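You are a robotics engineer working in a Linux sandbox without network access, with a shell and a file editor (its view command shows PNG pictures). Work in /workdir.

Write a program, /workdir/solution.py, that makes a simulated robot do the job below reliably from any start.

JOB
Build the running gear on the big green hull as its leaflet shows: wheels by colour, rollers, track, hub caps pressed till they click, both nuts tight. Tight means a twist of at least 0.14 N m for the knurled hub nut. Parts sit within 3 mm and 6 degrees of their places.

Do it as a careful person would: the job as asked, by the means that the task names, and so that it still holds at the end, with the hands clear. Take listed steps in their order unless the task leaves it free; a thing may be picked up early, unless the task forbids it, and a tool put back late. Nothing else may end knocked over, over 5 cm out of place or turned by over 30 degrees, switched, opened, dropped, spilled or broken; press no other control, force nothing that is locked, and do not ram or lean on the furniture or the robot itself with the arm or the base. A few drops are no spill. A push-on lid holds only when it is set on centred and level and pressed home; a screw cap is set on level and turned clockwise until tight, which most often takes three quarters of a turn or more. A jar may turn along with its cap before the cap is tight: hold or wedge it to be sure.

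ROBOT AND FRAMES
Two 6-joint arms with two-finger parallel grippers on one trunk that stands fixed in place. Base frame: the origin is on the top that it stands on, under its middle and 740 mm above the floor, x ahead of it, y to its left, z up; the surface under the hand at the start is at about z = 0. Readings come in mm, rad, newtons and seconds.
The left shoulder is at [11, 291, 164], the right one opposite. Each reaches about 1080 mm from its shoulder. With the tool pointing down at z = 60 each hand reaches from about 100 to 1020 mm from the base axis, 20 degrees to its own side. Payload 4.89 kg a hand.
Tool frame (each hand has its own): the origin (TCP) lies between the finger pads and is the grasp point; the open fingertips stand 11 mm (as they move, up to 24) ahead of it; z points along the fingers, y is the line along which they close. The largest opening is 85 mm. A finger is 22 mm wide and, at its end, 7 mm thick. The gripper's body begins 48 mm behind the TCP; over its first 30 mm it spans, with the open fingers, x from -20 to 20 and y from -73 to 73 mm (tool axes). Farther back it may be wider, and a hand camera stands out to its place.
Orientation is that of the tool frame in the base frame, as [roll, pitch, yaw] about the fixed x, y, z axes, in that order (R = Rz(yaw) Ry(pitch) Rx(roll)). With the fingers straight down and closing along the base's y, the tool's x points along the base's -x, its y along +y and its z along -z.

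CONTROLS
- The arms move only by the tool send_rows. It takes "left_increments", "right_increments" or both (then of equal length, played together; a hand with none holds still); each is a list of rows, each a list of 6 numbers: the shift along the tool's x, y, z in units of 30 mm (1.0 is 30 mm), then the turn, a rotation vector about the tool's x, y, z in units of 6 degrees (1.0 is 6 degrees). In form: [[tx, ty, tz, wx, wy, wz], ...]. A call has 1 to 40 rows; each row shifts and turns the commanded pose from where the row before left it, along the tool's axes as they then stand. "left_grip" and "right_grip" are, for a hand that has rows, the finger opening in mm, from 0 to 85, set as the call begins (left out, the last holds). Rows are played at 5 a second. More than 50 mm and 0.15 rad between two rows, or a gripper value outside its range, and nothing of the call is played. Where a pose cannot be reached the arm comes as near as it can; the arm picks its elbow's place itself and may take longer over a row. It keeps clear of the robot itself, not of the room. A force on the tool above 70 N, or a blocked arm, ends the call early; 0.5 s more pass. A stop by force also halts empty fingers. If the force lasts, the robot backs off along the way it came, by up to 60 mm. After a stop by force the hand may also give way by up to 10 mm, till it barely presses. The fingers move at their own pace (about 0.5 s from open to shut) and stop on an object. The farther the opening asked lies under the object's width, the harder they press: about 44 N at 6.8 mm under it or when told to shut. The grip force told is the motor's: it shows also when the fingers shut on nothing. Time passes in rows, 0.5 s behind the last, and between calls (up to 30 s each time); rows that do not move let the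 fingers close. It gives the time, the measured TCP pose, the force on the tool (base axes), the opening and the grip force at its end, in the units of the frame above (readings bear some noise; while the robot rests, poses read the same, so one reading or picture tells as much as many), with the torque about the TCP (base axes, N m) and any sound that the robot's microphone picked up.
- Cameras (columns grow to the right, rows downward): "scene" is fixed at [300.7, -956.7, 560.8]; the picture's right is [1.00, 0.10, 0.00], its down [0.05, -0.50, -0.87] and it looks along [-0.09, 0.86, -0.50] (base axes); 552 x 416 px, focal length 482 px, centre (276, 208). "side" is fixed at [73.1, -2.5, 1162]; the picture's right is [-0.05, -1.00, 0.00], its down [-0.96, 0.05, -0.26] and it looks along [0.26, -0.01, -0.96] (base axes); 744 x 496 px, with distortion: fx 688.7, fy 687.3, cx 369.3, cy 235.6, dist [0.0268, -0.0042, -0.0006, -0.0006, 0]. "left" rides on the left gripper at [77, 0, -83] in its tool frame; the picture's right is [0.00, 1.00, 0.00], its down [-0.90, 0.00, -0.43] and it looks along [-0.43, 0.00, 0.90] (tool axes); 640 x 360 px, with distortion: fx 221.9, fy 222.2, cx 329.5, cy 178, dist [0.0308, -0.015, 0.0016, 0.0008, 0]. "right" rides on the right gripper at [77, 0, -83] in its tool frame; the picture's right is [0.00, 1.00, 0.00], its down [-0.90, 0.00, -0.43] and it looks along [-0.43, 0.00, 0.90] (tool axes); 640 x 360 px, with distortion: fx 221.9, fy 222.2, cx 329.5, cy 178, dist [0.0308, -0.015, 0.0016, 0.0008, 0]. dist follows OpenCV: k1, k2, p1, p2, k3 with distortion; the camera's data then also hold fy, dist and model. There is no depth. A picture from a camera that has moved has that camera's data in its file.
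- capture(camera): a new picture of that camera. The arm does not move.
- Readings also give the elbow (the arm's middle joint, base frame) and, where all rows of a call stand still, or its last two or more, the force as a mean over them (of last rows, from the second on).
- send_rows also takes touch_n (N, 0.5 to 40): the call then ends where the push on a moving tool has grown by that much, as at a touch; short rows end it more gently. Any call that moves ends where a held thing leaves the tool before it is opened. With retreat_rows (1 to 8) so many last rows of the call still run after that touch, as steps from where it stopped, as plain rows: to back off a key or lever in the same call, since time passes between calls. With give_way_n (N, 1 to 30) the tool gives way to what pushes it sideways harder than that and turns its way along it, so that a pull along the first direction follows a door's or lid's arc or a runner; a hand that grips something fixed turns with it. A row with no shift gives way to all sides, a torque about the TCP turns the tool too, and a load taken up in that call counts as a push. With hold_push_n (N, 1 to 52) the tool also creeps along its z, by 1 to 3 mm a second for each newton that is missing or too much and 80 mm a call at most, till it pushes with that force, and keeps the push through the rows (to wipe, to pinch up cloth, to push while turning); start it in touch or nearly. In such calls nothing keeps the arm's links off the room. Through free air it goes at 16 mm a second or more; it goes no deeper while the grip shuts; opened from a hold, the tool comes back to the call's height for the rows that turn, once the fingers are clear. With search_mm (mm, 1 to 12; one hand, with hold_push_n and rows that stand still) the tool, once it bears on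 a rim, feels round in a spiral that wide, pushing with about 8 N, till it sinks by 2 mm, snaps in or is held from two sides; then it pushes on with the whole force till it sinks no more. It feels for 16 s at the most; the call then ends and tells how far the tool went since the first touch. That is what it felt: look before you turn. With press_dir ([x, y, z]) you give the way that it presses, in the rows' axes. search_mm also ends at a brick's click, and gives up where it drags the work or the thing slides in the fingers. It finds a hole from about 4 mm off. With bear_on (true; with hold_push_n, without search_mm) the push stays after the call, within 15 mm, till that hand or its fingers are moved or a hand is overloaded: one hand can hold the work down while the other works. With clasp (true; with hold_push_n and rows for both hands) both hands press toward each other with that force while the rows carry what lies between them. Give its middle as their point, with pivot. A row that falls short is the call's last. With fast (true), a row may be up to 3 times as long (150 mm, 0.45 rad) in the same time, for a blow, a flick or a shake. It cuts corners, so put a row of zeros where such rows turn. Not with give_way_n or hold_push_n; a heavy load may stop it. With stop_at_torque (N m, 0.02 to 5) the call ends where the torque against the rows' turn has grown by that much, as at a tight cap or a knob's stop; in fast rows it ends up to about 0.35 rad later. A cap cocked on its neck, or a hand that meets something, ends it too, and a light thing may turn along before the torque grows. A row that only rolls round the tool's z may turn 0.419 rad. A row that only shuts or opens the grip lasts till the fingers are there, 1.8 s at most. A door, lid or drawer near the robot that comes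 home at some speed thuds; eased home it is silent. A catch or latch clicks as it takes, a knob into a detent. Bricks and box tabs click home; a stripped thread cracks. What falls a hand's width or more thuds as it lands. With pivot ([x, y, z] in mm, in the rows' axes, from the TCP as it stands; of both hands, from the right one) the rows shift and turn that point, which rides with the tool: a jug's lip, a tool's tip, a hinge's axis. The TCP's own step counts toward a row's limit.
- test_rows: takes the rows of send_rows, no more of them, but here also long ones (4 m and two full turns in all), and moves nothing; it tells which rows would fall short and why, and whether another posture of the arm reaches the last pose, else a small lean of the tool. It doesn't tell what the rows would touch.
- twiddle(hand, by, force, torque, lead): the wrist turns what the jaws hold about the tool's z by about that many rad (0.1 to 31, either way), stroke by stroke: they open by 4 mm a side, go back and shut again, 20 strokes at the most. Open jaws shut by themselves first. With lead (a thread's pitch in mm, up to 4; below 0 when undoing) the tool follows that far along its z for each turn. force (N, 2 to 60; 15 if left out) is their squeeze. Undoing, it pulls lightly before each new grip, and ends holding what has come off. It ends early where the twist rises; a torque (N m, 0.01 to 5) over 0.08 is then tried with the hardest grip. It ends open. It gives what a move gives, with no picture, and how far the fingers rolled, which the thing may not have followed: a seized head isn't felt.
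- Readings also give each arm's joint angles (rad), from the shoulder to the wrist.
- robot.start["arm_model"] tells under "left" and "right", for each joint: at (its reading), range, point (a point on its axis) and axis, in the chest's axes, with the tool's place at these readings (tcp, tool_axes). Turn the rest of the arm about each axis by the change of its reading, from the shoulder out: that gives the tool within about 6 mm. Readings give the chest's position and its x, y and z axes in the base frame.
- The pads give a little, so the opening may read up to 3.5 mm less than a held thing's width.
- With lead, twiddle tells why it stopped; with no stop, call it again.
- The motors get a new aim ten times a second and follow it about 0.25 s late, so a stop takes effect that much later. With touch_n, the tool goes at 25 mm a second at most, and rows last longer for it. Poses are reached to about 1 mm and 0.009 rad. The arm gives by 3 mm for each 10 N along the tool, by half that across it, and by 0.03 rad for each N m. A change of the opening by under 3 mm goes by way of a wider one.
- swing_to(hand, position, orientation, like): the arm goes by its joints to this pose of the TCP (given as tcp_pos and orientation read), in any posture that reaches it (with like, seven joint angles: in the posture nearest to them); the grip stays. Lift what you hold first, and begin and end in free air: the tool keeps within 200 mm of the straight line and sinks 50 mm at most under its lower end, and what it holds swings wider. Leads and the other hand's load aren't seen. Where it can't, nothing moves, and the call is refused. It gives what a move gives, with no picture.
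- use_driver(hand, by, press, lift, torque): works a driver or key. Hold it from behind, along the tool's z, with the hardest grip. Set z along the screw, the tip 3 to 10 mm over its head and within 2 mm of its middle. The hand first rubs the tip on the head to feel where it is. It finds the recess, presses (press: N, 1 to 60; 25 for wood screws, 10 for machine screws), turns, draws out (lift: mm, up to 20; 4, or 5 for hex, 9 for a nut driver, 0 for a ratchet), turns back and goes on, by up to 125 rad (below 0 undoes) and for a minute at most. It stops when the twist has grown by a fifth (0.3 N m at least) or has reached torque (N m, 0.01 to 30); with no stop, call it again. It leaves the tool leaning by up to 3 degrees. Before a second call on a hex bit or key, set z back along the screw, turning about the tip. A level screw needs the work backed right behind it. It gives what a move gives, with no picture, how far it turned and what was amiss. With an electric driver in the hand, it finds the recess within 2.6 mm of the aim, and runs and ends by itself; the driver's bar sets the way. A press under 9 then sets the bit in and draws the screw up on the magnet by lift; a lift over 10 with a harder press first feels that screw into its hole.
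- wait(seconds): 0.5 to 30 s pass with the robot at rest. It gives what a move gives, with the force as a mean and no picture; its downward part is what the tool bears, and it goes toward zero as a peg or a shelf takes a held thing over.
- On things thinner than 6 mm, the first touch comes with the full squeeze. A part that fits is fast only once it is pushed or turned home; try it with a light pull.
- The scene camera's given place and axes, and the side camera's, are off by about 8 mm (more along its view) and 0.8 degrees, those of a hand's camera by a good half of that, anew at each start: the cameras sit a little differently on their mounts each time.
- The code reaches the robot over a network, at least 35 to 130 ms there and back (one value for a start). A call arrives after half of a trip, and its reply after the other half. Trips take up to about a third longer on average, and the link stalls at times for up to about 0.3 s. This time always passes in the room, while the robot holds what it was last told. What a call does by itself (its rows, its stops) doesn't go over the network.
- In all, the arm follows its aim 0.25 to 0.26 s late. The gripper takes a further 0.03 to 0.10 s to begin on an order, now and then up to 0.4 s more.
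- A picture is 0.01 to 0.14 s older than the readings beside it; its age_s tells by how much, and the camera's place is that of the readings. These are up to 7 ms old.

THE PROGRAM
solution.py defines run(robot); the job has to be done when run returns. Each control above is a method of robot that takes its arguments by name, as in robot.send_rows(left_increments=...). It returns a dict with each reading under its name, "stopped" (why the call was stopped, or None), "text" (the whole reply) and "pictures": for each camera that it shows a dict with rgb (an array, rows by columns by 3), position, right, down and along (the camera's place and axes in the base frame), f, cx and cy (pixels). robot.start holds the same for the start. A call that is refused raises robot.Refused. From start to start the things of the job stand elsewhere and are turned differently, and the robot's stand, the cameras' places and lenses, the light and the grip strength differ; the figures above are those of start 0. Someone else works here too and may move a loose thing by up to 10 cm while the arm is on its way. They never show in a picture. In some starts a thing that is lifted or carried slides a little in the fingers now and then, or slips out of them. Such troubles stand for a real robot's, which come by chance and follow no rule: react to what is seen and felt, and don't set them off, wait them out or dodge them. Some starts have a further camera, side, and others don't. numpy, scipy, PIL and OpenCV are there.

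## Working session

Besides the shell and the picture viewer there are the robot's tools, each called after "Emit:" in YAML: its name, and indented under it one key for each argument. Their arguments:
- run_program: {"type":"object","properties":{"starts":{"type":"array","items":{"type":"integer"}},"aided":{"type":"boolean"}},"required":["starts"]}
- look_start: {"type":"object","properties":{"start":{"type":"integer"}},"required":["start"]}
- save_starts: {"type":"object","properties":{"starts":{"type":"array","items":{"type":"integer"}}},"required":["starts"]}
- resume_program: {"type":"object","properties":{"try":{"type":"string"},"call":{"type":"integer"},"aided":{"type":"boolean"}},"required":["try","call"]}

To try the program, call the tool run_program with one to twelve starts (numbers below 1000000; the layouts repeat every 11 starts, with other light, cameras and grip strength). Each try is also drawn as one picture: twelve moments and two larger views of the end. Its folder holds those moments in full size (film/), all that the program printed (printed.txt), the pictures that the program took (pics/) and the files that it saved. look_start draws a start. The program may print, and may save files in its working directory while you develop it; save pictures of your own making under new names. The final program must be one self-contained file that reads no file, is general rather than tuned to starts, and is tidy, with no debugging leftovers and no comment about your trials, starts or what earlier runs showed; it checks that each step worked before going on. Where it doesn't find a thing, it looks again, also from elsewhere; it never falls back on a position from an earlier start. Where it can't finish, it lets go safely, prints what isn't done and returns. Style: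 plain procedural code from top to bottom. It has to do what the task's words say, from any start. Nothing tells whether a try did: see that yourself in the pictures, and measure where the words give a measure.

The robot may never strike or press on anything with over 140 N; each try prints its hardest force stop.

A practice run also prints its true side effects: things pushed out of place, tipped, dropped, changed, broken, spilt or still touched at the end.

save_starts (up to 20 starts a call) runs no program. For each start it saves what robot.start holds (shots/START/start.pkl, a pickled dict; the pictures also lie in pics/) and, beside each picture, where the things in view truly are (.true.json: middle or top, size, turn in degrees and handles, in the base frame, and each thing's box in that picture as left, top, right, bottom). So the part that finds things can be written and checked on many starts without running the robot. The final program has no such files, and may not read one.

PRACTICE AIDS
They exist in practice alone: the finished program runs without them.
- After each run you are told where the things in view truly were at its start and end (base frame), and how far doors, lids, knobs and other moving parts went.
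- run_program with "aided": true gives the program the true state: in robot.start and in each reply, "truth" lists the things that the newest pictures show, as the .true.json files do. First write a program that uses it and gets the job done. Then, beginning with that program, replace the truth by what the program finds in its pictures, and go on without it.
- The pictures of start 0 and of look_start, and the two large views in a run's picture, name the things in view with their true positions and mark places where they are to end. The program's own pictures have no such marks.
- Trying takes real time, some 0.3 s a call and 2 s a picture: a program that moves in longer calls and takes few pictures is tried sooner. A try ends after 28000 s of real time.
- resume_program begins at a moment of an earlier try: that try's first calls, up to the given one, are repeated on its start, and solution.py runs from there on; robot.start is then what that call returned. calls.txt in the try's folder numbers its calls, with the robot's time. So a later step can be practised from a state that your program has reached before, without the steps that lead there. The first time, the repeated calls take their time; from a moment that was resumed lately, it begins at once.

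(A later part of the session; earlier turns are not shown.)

View /workdir/v/a.png

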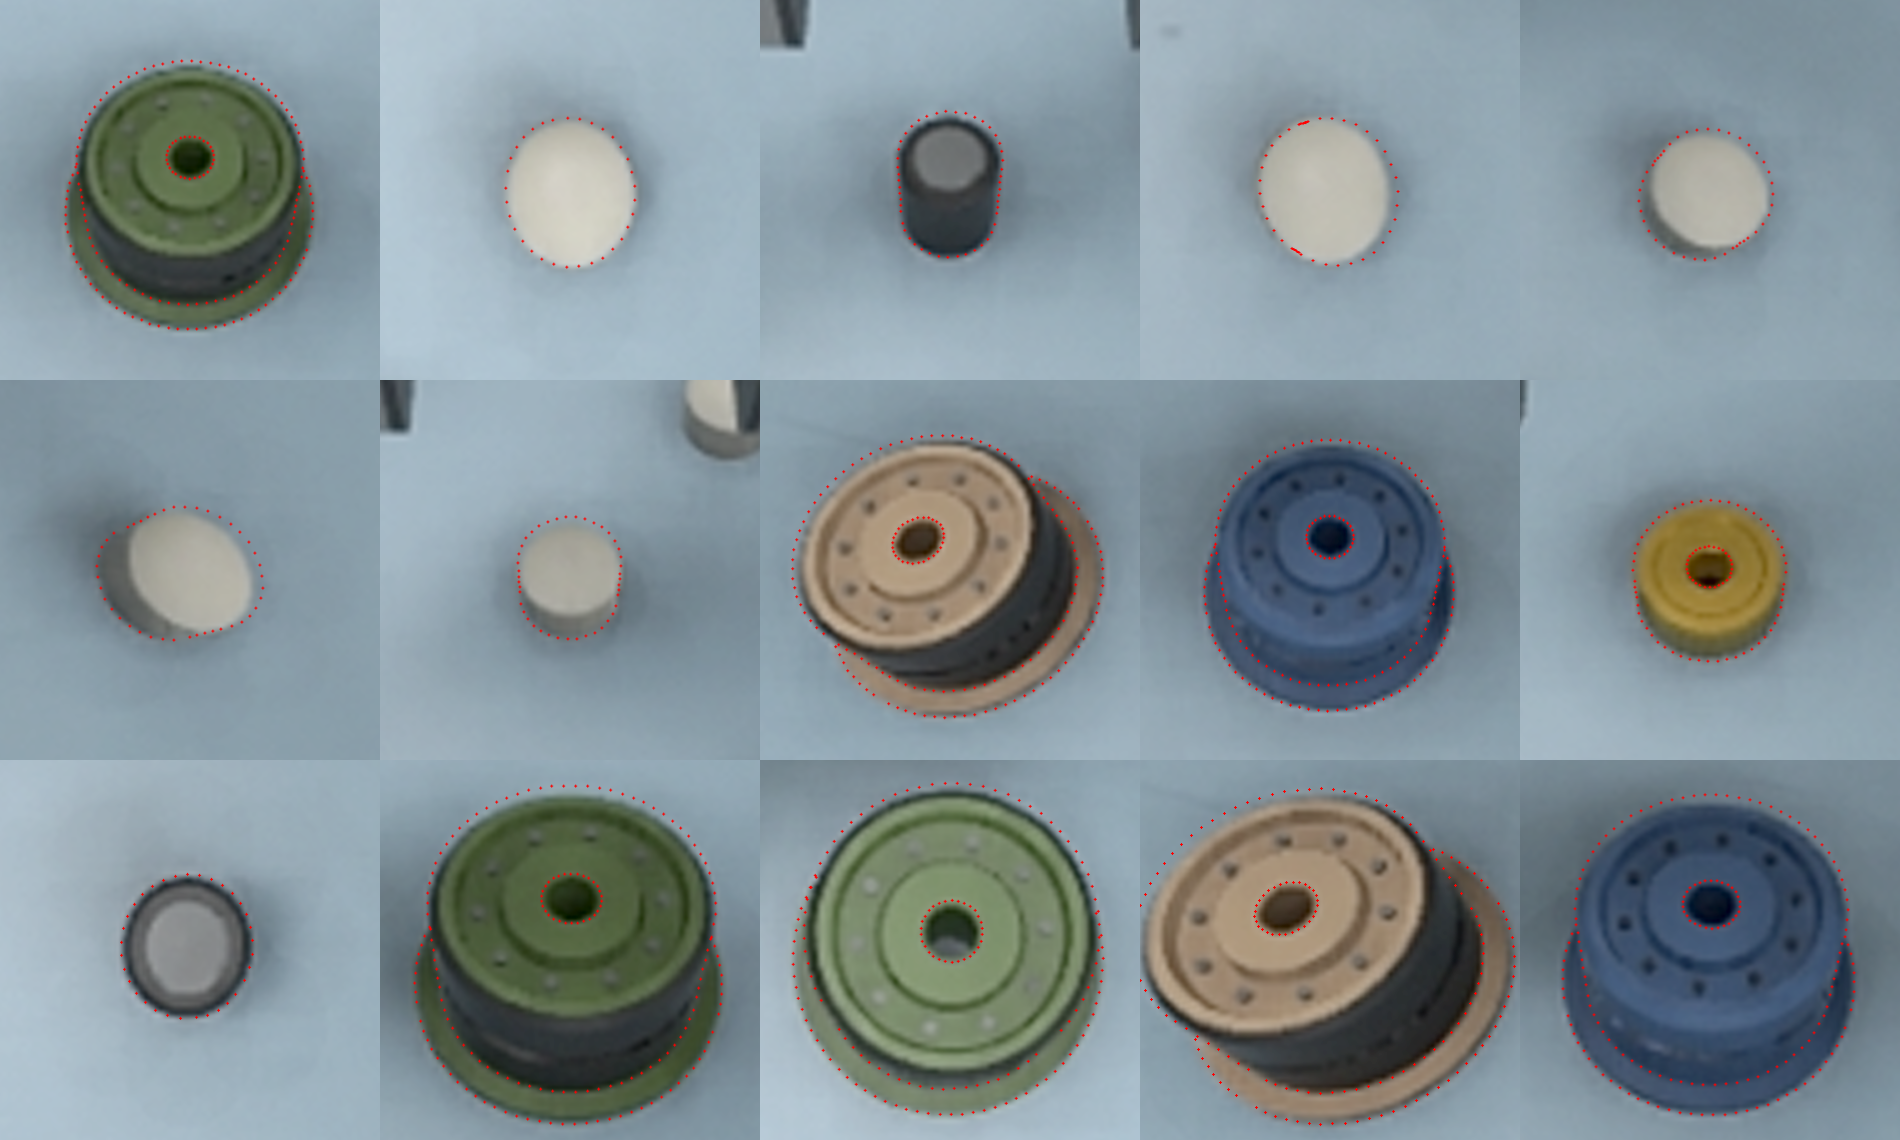

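```bash
cd /workdir && ls -la . dev runs && cat dev/p1_head.py dev/p2_geo.py
```

```text
.:
total 48
drwxr-xr-x  8 agent agent 4096 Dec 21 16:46 .
drwxr-xr-x 22 root  root  4096 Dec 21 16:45 ..
drwxr-xr-x  2 agent agent 4096 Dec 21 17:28 dev
-rw-r--r--  1 agent agent  689 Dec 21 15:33 mont.py
drwxr-xr-x  2 agent agent 4096 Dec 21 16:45 pics
drwxr-xr-x 20 agent agent 4096 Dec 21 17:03 runs
drwxr-xr-x 13 agent agent 4096 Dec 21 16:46 shots
-rw-r--r--  1 agent agent 4413 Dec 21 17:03 solution.py
drwxr-xr-x  3 agent agent 4096 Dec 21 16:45 start0
drwxr-xr-x  3 agent agent 4096 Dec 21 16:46 v

dev:
total 184
drwxr-xr-x 2 agent agent  4096 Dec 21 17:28 .
drwxr-xr-x 8 agent agent  4096 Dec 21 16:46 ..
-rw-r--r-- 1 agent agent  3159 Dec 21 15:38 ba0.py
-rw-r--r-- 1 agent agent  1728 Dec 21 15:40 ba1.py
-rw-r--r-- 1 agent agent  1829 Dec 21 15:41 ba2.py
-rw-r--r-- 1 agent agent  2237 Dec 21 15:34 base.py
-rw-r--r-- 1 agent agent  2471 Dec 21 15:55 e1.py
-rw-r--r-- 1 agent agent  1040 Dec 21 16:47 e2.py
-rw-r--r-- 1 agent agent   444 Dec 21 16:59 e3.py
-rw-r--r-- 1 agent agent  2261 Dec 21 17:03 e4.py
-rw-r--r-- 1 agent agent  1584 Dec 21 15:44 find0.py
-rw-r--r-- 1 agent agent  2224 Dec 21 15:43 geo.py
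-rw-r--r-- 1 agent agent   866 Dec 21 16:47 lg.py
-rw-r--r-- 1 agent agent  2822 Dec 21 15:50 mounts.pkl
-rw-r--r-- 1 agent agent  1194 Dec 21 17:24 off.py
-rw-r--r-- 1 agent agent  3298 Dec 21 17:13 p1_head.py
-rw-r--r-- 1 agent agent  9975 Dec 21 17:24 p2_geo.py
-rw-r--r-- 1 agent agent 23152 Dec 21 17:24 p3_vis.py
-rw-r--r-- 1 agent agent   395 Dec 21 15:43 t1.py
-rw-r--r-- 1 agent agent   925 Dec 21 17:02 t10.py
-rw-r--r-- 1 agent agent   852 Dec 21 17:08 t11.py
-rw-r--r-- 1 agent agent  1999 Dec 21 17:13 t12.py
-rw-r--r-- 1 agent agent  1208 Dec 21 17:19 t13.py
-rw-r--r-- 1 agent agent  1008 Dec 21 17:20 t14.py
-rw-r--r-- 1 agent agent  1246 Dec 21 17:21 t15.py
-rw-r--r-- 1 agent agent  2168 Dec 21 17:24 t16.py
-rw-r--r-- 1 agent agent   889 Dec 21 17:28 t17.py
-rw-r--r-- 1 agent agent   655 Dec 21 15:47 t2.py
-rw-r--r-- 1 agent agent  2099 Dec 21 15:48 t3.py
-rw-r--r-- 1 agent agent   833 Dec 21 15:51 t4.py
-rw-r--r-- 1 agent agent   554 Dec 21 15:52 t5.py
-rw-r--r-- 1 agent agent  1699 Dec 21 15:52 t6.py
-rw-r--r-- 1 agent agent  2289 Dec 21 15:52 t7.py
-rw-r--r-- 1 agent agent   890 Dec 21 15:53 t8.py
-rw-r--r-- 1 agent agent   651 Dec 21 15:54 t9.py
-rw-r--r-- 1 agent agent   567 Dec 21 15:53 truth.py
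-rw-r--r-- 1 agent agent  6430 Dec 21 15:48 vis.py
-rw-r--r-- 1 agent agent  2152 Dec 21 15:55 xp.py

runs:
total 80
drwxr-xr-x 20 agent agent 4096 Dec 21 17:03 .
drwxr-xr-x  8 agent agent 4096 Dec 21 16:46 ..
drwxr-xr-x  3 agent agent 4096 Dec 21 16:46 002_start1
drwxr-xr-x  2 agent agent 4096 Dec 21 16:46 003_start0
drwxr-xr-x  2 agent agent 4096 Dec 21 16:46 004_start0
drwxr-xr-x  2 agent agent 4096 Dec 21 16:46 005_start0
drwxr-xr-x  2 agent agent 4096 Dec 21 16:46 005_start1
drwxr-xr-x  2 agent agent 4096 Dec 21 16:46 005_start10
drwxr-xr-x  2 agent agent 4096 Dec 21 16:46 005_start2
drwxr-xr-x  2 agent agent 4096 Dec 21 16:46 005_start3
drwxr-xr-x  2 agent agent 4096 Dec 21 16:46 005_start4
drwxr-xr-x  2 agent agent 4096 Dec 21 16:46 005_start5
drwxr-xr-x  2 agent agent 4096 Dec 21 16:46 005_start6
drwxr-xr-x  2 agent agent 4096 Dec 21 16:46 005_start7
drwxr-xr-x  2 agent agent 4096 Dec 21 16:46 005_start8
drwxr-xr-x  2 agent agent 4096 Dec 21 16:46 005_start9
drwxr-xr-x  2 agent agent 4096 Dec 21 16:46 006_start0
drwxr-xr-x  4 agent agent 4096 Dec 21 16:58 007_start0
drwxr-xr-x  4 agent agent 4096 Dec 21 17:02 008_start0
drwxr-xr-x  4 agent agent 4096 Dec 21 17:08 009_start0
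"""Builds the running gear on the big green hull in the order of its leaflet.

Lengths are in mm and angles in degrees.  A pose is [x, y, z, yaw, pitch, roll] of the TCP in the base frame, with
all angles zero when the fingers point down.  The hull's frame lies on the table under the middle of its row of road
axles, with y toward the idler.
"""
import cv2
import numpy as np
from scipy.optimize import least_squares
from scipy.spatial.transform import Rotation

# The kit.  Each shape is a stack of cylinders: (radius, bottom, top).
SHAPES = {'wheel': [(20.5, 0, 2.5), (17.2, 2.5, 20)], 'roller': [(8, 0, 20)], 'cap': [(8, 0, 11.5)],
          'nut': [(12, 0, 10)]}
SHAPE_OF = {'dark wheel': 'wheel', 'green wheel': 'wheel', 'tan wheel': 'wheel', 'idler': 'wheel',
            'drive wheel': 'wheel', 'roller': 'roller', 'cap': 'cap', 'nut': 'nut', 'track': 'track'}
WIDTH = {'wheel': 34.4, 'roller': 16, 'cap': 16, 'nut': 24, 'track': 66}
FINGERTIP_HEIGHT = {'wheel': 6, 'roller': 6, 'cap': 2.5, 'nut': 2.5, 'track': 5}
ROAD_AXLES = [(0, 51.2 * k) for k in (2.5, 1.5, .5, -.5, -1.5, -2.5)]
END_AXLES = [(22.05, 173.55), (22.05, -173.55)]
ROLLER_PINS = [(31, 102), (31, 0), (31, -102)]
TRACK_MIDDLE = (11.02, 0)
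TRACK_INSIDE, TRACK_OUTSIDE, TRACK_HEIGHT = 19, 22, 17
HULL_OUTLINE = np.array([[48.9, 185.8], [24, 187], [0, 177], [-5, 158], [-5, -150], [3, -172], [23, -187],
                         [48.9, -189.7]])
HULL_TOP, COLLAR_TOP, WHEEL_TOP, AXLE_TOP, PIN_TOP = 147, 152, 172, 180, 165

# The leaflet's steps: (part, place on the hull, height of the part's foot when it is home).
STEPS = ([(kind, axle, COLLAR_TOP) for kind, axle in zip(['dark wheel', 'green wheel', 'tan wheel'] * 2, ROAD_AXLES)]
         + [('idler', END_AXLES[0], COLLAR_TOP), ('drive wheel', END_AXLES[1], COLLAR_TOP)]
         + [('roller', pin, COLLAR_TOP) for pin in ROLLER_PINS]
         + [('track', TRACK_MIDDLE, COLLAR_TOP + 2.5)]
         + [('cap', axle, WHEEL_TOP + .3) for axle in ROAD_AXLES]
         + [('nut', axle, WHEEL_TOP + .3) for axle in END_AXLES])

# Solid blocks round the hull, in its frame: x, y and z ranges, and the backward lean (x per z).
HULL_BLOCKS = np.array([[-8, 49, -190, 187, 0, 150, 0], [-38, 80, -212, 212, 0, 7, 0], [-33, 49, -204, 204, 0, 30, 0],
                        [49, 62, -140, 140, 0, 65, 0]], float)
BENCH_BLOCKS = np.array([
    [151, 362, -225, 225, 108, 122, 0], [155, 362, 198, 211, 0, 110, 0], [155, 362, -211, -198, 0, 110, 0],
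    [83, 362, -211, 211, 120, 392, .58], [148, 362, 467, 900, 0, 310, .58], [-43, 110, 488, 900, 0, 8, 0],
    [-35, 102, 500, 880, 0, 75, 0], [-145, -90, 410, 900, 0, 45, 0], [-95, 362, -1400, -550, 0, 175, 0],
    [362, 900, -1400, 1400, 0, 2000, 0], [-900, 900, 1035, 1400, 0, 2000, 0]], float)
TABLE = np.array([[-430, -415], [358, 1035]], float)

# The robot.
ARM_FOOT = {'right': np.array([60., -420]), 'left': np.array([60., 420])}
OTHER = {'right': 'left', 'left': 'right'}
CAMERA_POST = np.array([[-90, 70, -45, 45, 0, 110, 0], [-250, 30, -25, 25, 0, 1200, 0]], float)
DOWN = np.diag([-1., 1, -1])
CAMERA_PLACE = np.array([77., 0, -83])
CAMERA_AXES = Rotation.from_matrix([[0, -.9028, -.43], [1, 0, 0], [0, -.43, .9028]]).as_matrix()
STILL = [[0.] * 6]


class Trouble(Exception):
    """A step did not go as it should."""


# ---------------------------------------------------------------- geometry

def unit(v):
    return v / np.maximum(np.linalg.norm(v, axis=-1, keepdims=True), 1e-9)


def wrap(degrees):
    return (degrees + 180) % 360 - 180


def turn(axis, degrees):
    return Rotation.from_euler(axis, degrees, degrees=True).as_matrix()


def tool_axes(poses):
    return turn('ZYX', np.asarray(poses, float)[..., 3:6]) @ DOWN


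def to_base(frame, points):
    """Points given in a frame (x, y, yaw) on the table, in the base frame."""
    points = np.array(points, float)
    points[..., :2] = points[..., :2] @ turn('z', frame[2])[:2, :2].T + frame[:2]
    return points


def to_frame(frame, points):
    points = np.array(points, float)
    points[..., :2] = (points[..., :2] - frame[:2]) @ turn('z', frame[2])[:2, :2]
    return points


def track_line(radius, spacing):
    """Points and directions along the track at this distance from the axles, about the track's middle."""
    corners = np.array([END_AXLES[1], END_AXLES[0], ROAD_AXLES[0], ROAD_AXLES[-1]]) - TRACK_MIDDLE
    angles = np.radians(np.arange(-1e-3, 360, 1.))
    normals = np.c_[np.cos(angles), np.sin(angles)]
    loop = corners[(normals @ corners.T).argmax(1)] + radius * normals
    length = np.r_[0, np.cumsum(np.linalg.norm(np.diff(loop, axis=0), axis=1))]
    at = np.arange(0, length[-1], spacing)
    points, ahead = (np.c_[np.interp(s, length, loop[:, 0]), np.interp(s, length, loop[:, 1]), 0 * s]
                     for s in (at, at + .2))
    return points, unit(ahead - points)


def posts_of(thing):
    """A thing as upright cylinders: x, y, radius, bottom, top."""
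    shape, (x, y, z) = SHAPE_OF[thing['kind']], thing['at']
    if shape == 'track':
        points = to_base(np.array([x, y, thing['yaw']]), track_line((TRACK_INSIDE + TRACK_OUTSIDE) / 2, 5)[0])
        return [[px, py, 2, z, z + TRACK_HEIGHT] for px, py, _ in points]
    return [[x, y, radius, z + low, z + high] for radius, low, high in SHAPES[shape]]


def hull_posts(job):
    """The hull's pins and collars and what is fitted on them."""
    posts = []
    for x, y in to_base(job['hull'], ROAD_AXLES + END_AXLES):
        posts += [[x, y, 3, COLLAR_TOP, AXLE_TOP], [x, y, 9.1, HULL_TOP, COLLAR_TOP]]
    posts += [[x, y, 3, HULL_TOP, PIN_TOP] for x, y in to_base(job['hull'], ROLLER_PINS)]
    for step in job['fitted']:
        posts += posts_of(at_home(job, step))
    return posts


def at_home(job, step):
    kind, place, height = step
    return dict(kind=kind, at=to_base(job['hull'], [*place, height]), yaw=job['hull'][2])


def block_distance(blocks, points):
    """Signed distance of points to the nearest of the blocks."""
    x, y, z = (points[..., k, None] for k in range(3))
    x = x - blocks[:, 6] * z
    dx = np.maximum(blocks[:, 0] - x, x - blocks[:, 1]) / np.hypot(1, blocks[:, 6])
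    dy = np.maximum(blocks[:, 2] - y, y - blocks[:, 3])
    dz = np.maximum(blocks[:, 4] - z, z - blocks[:, 5])
    outside = np.sqrt(np.maximum(dx, 0) ** 2 + np.maximum(dy, 0) ** 2 + np.maximum(dz, 0) ** 2)
    return (outside + np.minimum(np.maximum(np.maximum(dx, dy), dz), 0)).min(-1)


def furniture_distance(job, points):
    distance = block_distance(CAMERA_POST, points)
    if job['hull'] is not None:
        distance = np.minimum(distance, block_distance(HULL_BLOCKS, to_frame(job['hull'], points)))
        distance = np.minimum(distance, block_distance(BENCH_BLOCKS, to_frame(job['bench'], points)))
    return distance


def post_distance(posts, points):
    across = np.hypot(points[..., 0, None] - posts[:, 0], points[..., 1, None] - posts[:, 1]) - posts[:, 2]
    along = np.maximum(posts[:, 3] - points[..., 2, None], points[..., 2, None] - posts[:, 4])
    return (np.hypot(np.maximum(across, 0), np.maximum(along, 0)) + np.minimum(np.maximum(across, along), 0)).min(-1)


# ---------------------------------------------------------------- the robot's body

def fingertip(gap):
    """How far the fingertips stand ahead of the TCP at this opening."""
    return np.sqrt(57.5 ** 2 - (gap / 2 - 5.5) ** 2) - 33


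def gripper_balls(gap):
    """The gripper and its camera as balls in the tool frame: x, y, z, radius."""
    tip, half = fingertip(gap), gap / 2
    finger = [[x, half + 3.5, tip - back, 3.5] for x in (-8, 0, 8) for back in (3.5, 18, 33)]
    finger += [[x, half + 9.5, tip - back, 4] for x in (-5, 5) for back in (9, 20, 32)]
    for x in (-9, 9):
        finger += list(np.linspace([x, half + 25, tip - 50, 8], [x, 62, -60 - .3 * gap, 8], 4))
        finger += list(np.linspace([x * 1.2, half + 8, tip - 44, 8], [x * 1.2, 13, -78, 8], 3))
    body = [[28 * np.cos(a), 28 * np.sin(a), -110, 10] for a in np.radians(np.arange(0, 360, 45))]
    body += [[0, 0, z, 39] for z in (-135, -165, -195)] + [[0, 0, -68, 19], [48, 0, -117, 8], [63, 0, -110, 8]]
    body += [[81 + x, y, -99 + z, 8] for x, z in ((9, -3), (3, 9), (-9, 3), (-3, -9)) for y in (-6, 6)]
    body += [[-46, y, z, 11] for y in (-9, 9) for z in (-92, -112)]
    return np.vstack([finger, np.array(finger) * [1, -1, 1, 1], body])


def arm_balls(hand, poses):
    """For each pose: the balls of forearm and wrist, those of foot and upper arm, and the reserve of reach."""
    mirror = np.array([1, 1 if hand == 'right' else -1, 1])
    axes, up = tool_axes(poses) * mirror[:, None], np.array([0, 0, 1.])
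    foot, along = np.r_[ARM_FOOT['right'], 0], axes[:, :, 2]
    wrist3 = poses[:, :3] * mirror - 242 * along
    out = wrist3 - foot
    radius = np.hypot(out[:, 0], out[:, 1])
    pan = np.arctan2(out[:, 1], out[:, 0]) - np.arcsin(134 / np.maximum(radius, 134))
    ahead, side = np.c_[np.cos(pan), np.sin(pan), 0 * pan], np.c_[-np.sin(pan), np.cos(pan), 0 * pan]
    link = unit(np.cross(along, side))
    wrist2 = wrist3 - 100 * link
    wrist1, root = wrist2 - 127 * side, foot + 164 * up
    far, high = ((wrist1 - root) * ahead).sum(1), wrist1[:, 2] - 164
    span = np.hypot(far, high)
    lift = np.arctan2(high, far) + np.arccos(np.clip((425 ** 2 - 392 ** 2 + span ** 2) / (850 * span), -1, 1))
    upper = 425 * (np.cos(lift)[:, None] * ahead + np.sin(lift)[:, None] * up)
    shoulder, elbow = root + 138 * side, root + upper + 7 * side
    nominal = np.degrees(pan) - poses[:, 3] * mirror[1]
    spin = np.degrees(np.arctan2((axes[:, :, 0] * np.cross(link, along)).sum(1), -(axes[:, :, 0] * link).sum(1)))
    spin = nominal + wrap(spin - nominal)
    reserve = np.min([radius - 170, 800 - span, span - 150, 170 - abs(spin), 120 - abs(np.degrees(pan)),
                      55 - np.degrees(np.arcsin(abs((along * side).sum(1))))], axis=0)

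    def chain(*rods):
        balls = [np.c_[(a + (b - a) * s) * mirror, np.full(len(poses), r)]
                 for a, b, r, count in rods for s in np.linspace(0, 1, count)]
        return np.stack(balls, 1)

    outer = chain((wrist3 - 20 * along, wrist3, 44, 2), (wrist2 - 20 * link, wrist3 - 40 * link, 44, 3),
                  (wrist1 - 20 * side, wrist2 - 45 * side, 46, 3), (wrist1, elbow, 45, 9))
    inner = chain((foot + 0 * side, foot + 50 * up + 0 * side, 72, 2), (root + 0 * side, shoulder + 15 * side, 64, 4),
                  (shoulder, shoulder + upper, 50, 9), (elbow, shoulder + upper + 15 * side, 62, 3))
    return outer, inner, reserve


def ball_distance(balls, others):
    apart = np.linalg.norm(balls[:, :, None, :3] - others[:, None, :, :3], axis=-1)
    return (apart - balls[:, :, None, 3] - others[:, None, :, 3]).min((1, 2))


def placed(poses, balls):
    centres = poses[:, None, :3] + np.einsum('kij,nj->kni', tool_axes(poses), balls[:, :3])
    return np.concatenate([centres, np.broadcast_to(balls[:, 3:], centres.shape[:2] + (1,))], 2)


def rest_pose(job, hand):
    """Where an arm waits, turned away from the work."""
    if hand == 'right':
        return np.array([380, -640, 420, 0, 0, 0.])
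    wall = job['bench'][1] + TABLE[1, 1] if job['hull'] is not None else 520
    return np.array([400, min(wall - 280, 640), 420, 0, 0, 0.])


def clearance(job, hand, poses, gap, skip=None, load=None):
    """The least room round the arm at each pose; below zero where it collides or cannot reach."""
    poses = np.atleast_2d(np.array(poses, float))
    outer, inner, reserve = arm_balls(hand, poses)
    room = np.where(reserve > 0, 99., reserve - 99)
    poses, outer, inner = poses[reserve > 0], outer[reserve > 0], inner[reserve > 0]
    if not len(poses):
        return room
    balls = gripper_balls(gap)
    hand_balls = placed(poses, balls if load is None else np.vstack([balls, load]))
    moving = np.concatenate([hand_balls, outer], 1)
    least = (furniture_distance(job, moving[..., :3]) - moving[..., 3]).min(1)
    bulk = np.concatenate([hand_balls[:, :len(balls)][:, balls[:, 3] >= 8], outer], 1)
    least = np.minimum(least, (bulk[..., 2] - bulk[..., 3]).min(1))
    coarse = np.concatenate([hand_balls[:, ::2], hand_balls[:, len(balls) - 10:len(balls)], outer[:, :5]], 1)
    least = np.minimum(least, ball_distance(coarse, inner[:, :13]) - 10)
    resting = np.concatenate(arm_balls(OTHER[hand], rest_pose(job, OTHER[hand])[None])[:2], 1)
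    least = np.minimum(least, ball_distance(np.concatenate([coarse, outer[:, 5:]], 1), resting) - 20)
    posts = [post for thing in job['loose'] if thing is not skip for post in posts_of(thing)]
    for group in (posts, hull_posts(job) if job['hull'] is not None else []):
        group = np.array(group).reshape(-1, 5)
        near = hand_balls[..., 2] - hand_balls[..., 3] < group[:, 4].max(initial=-99) + 25
        if near.any():
            spots = hand_balls[near]
            group = group[((group[:, :2] > spots[:, :2].min(0) - 70) & (group[:, :2] < spots[:, :2].max(0) + 70)).all(1)]
            if len(group):
                apart = np.full(near.shape, 99.)
                apart[near] = post_distance(group, spots[:, :3]) - spots[:, 3]
                least = np.minimum(least, apart.min(1))
    room[reserve > 0] = np.minimum(least, 99)
    return room
```

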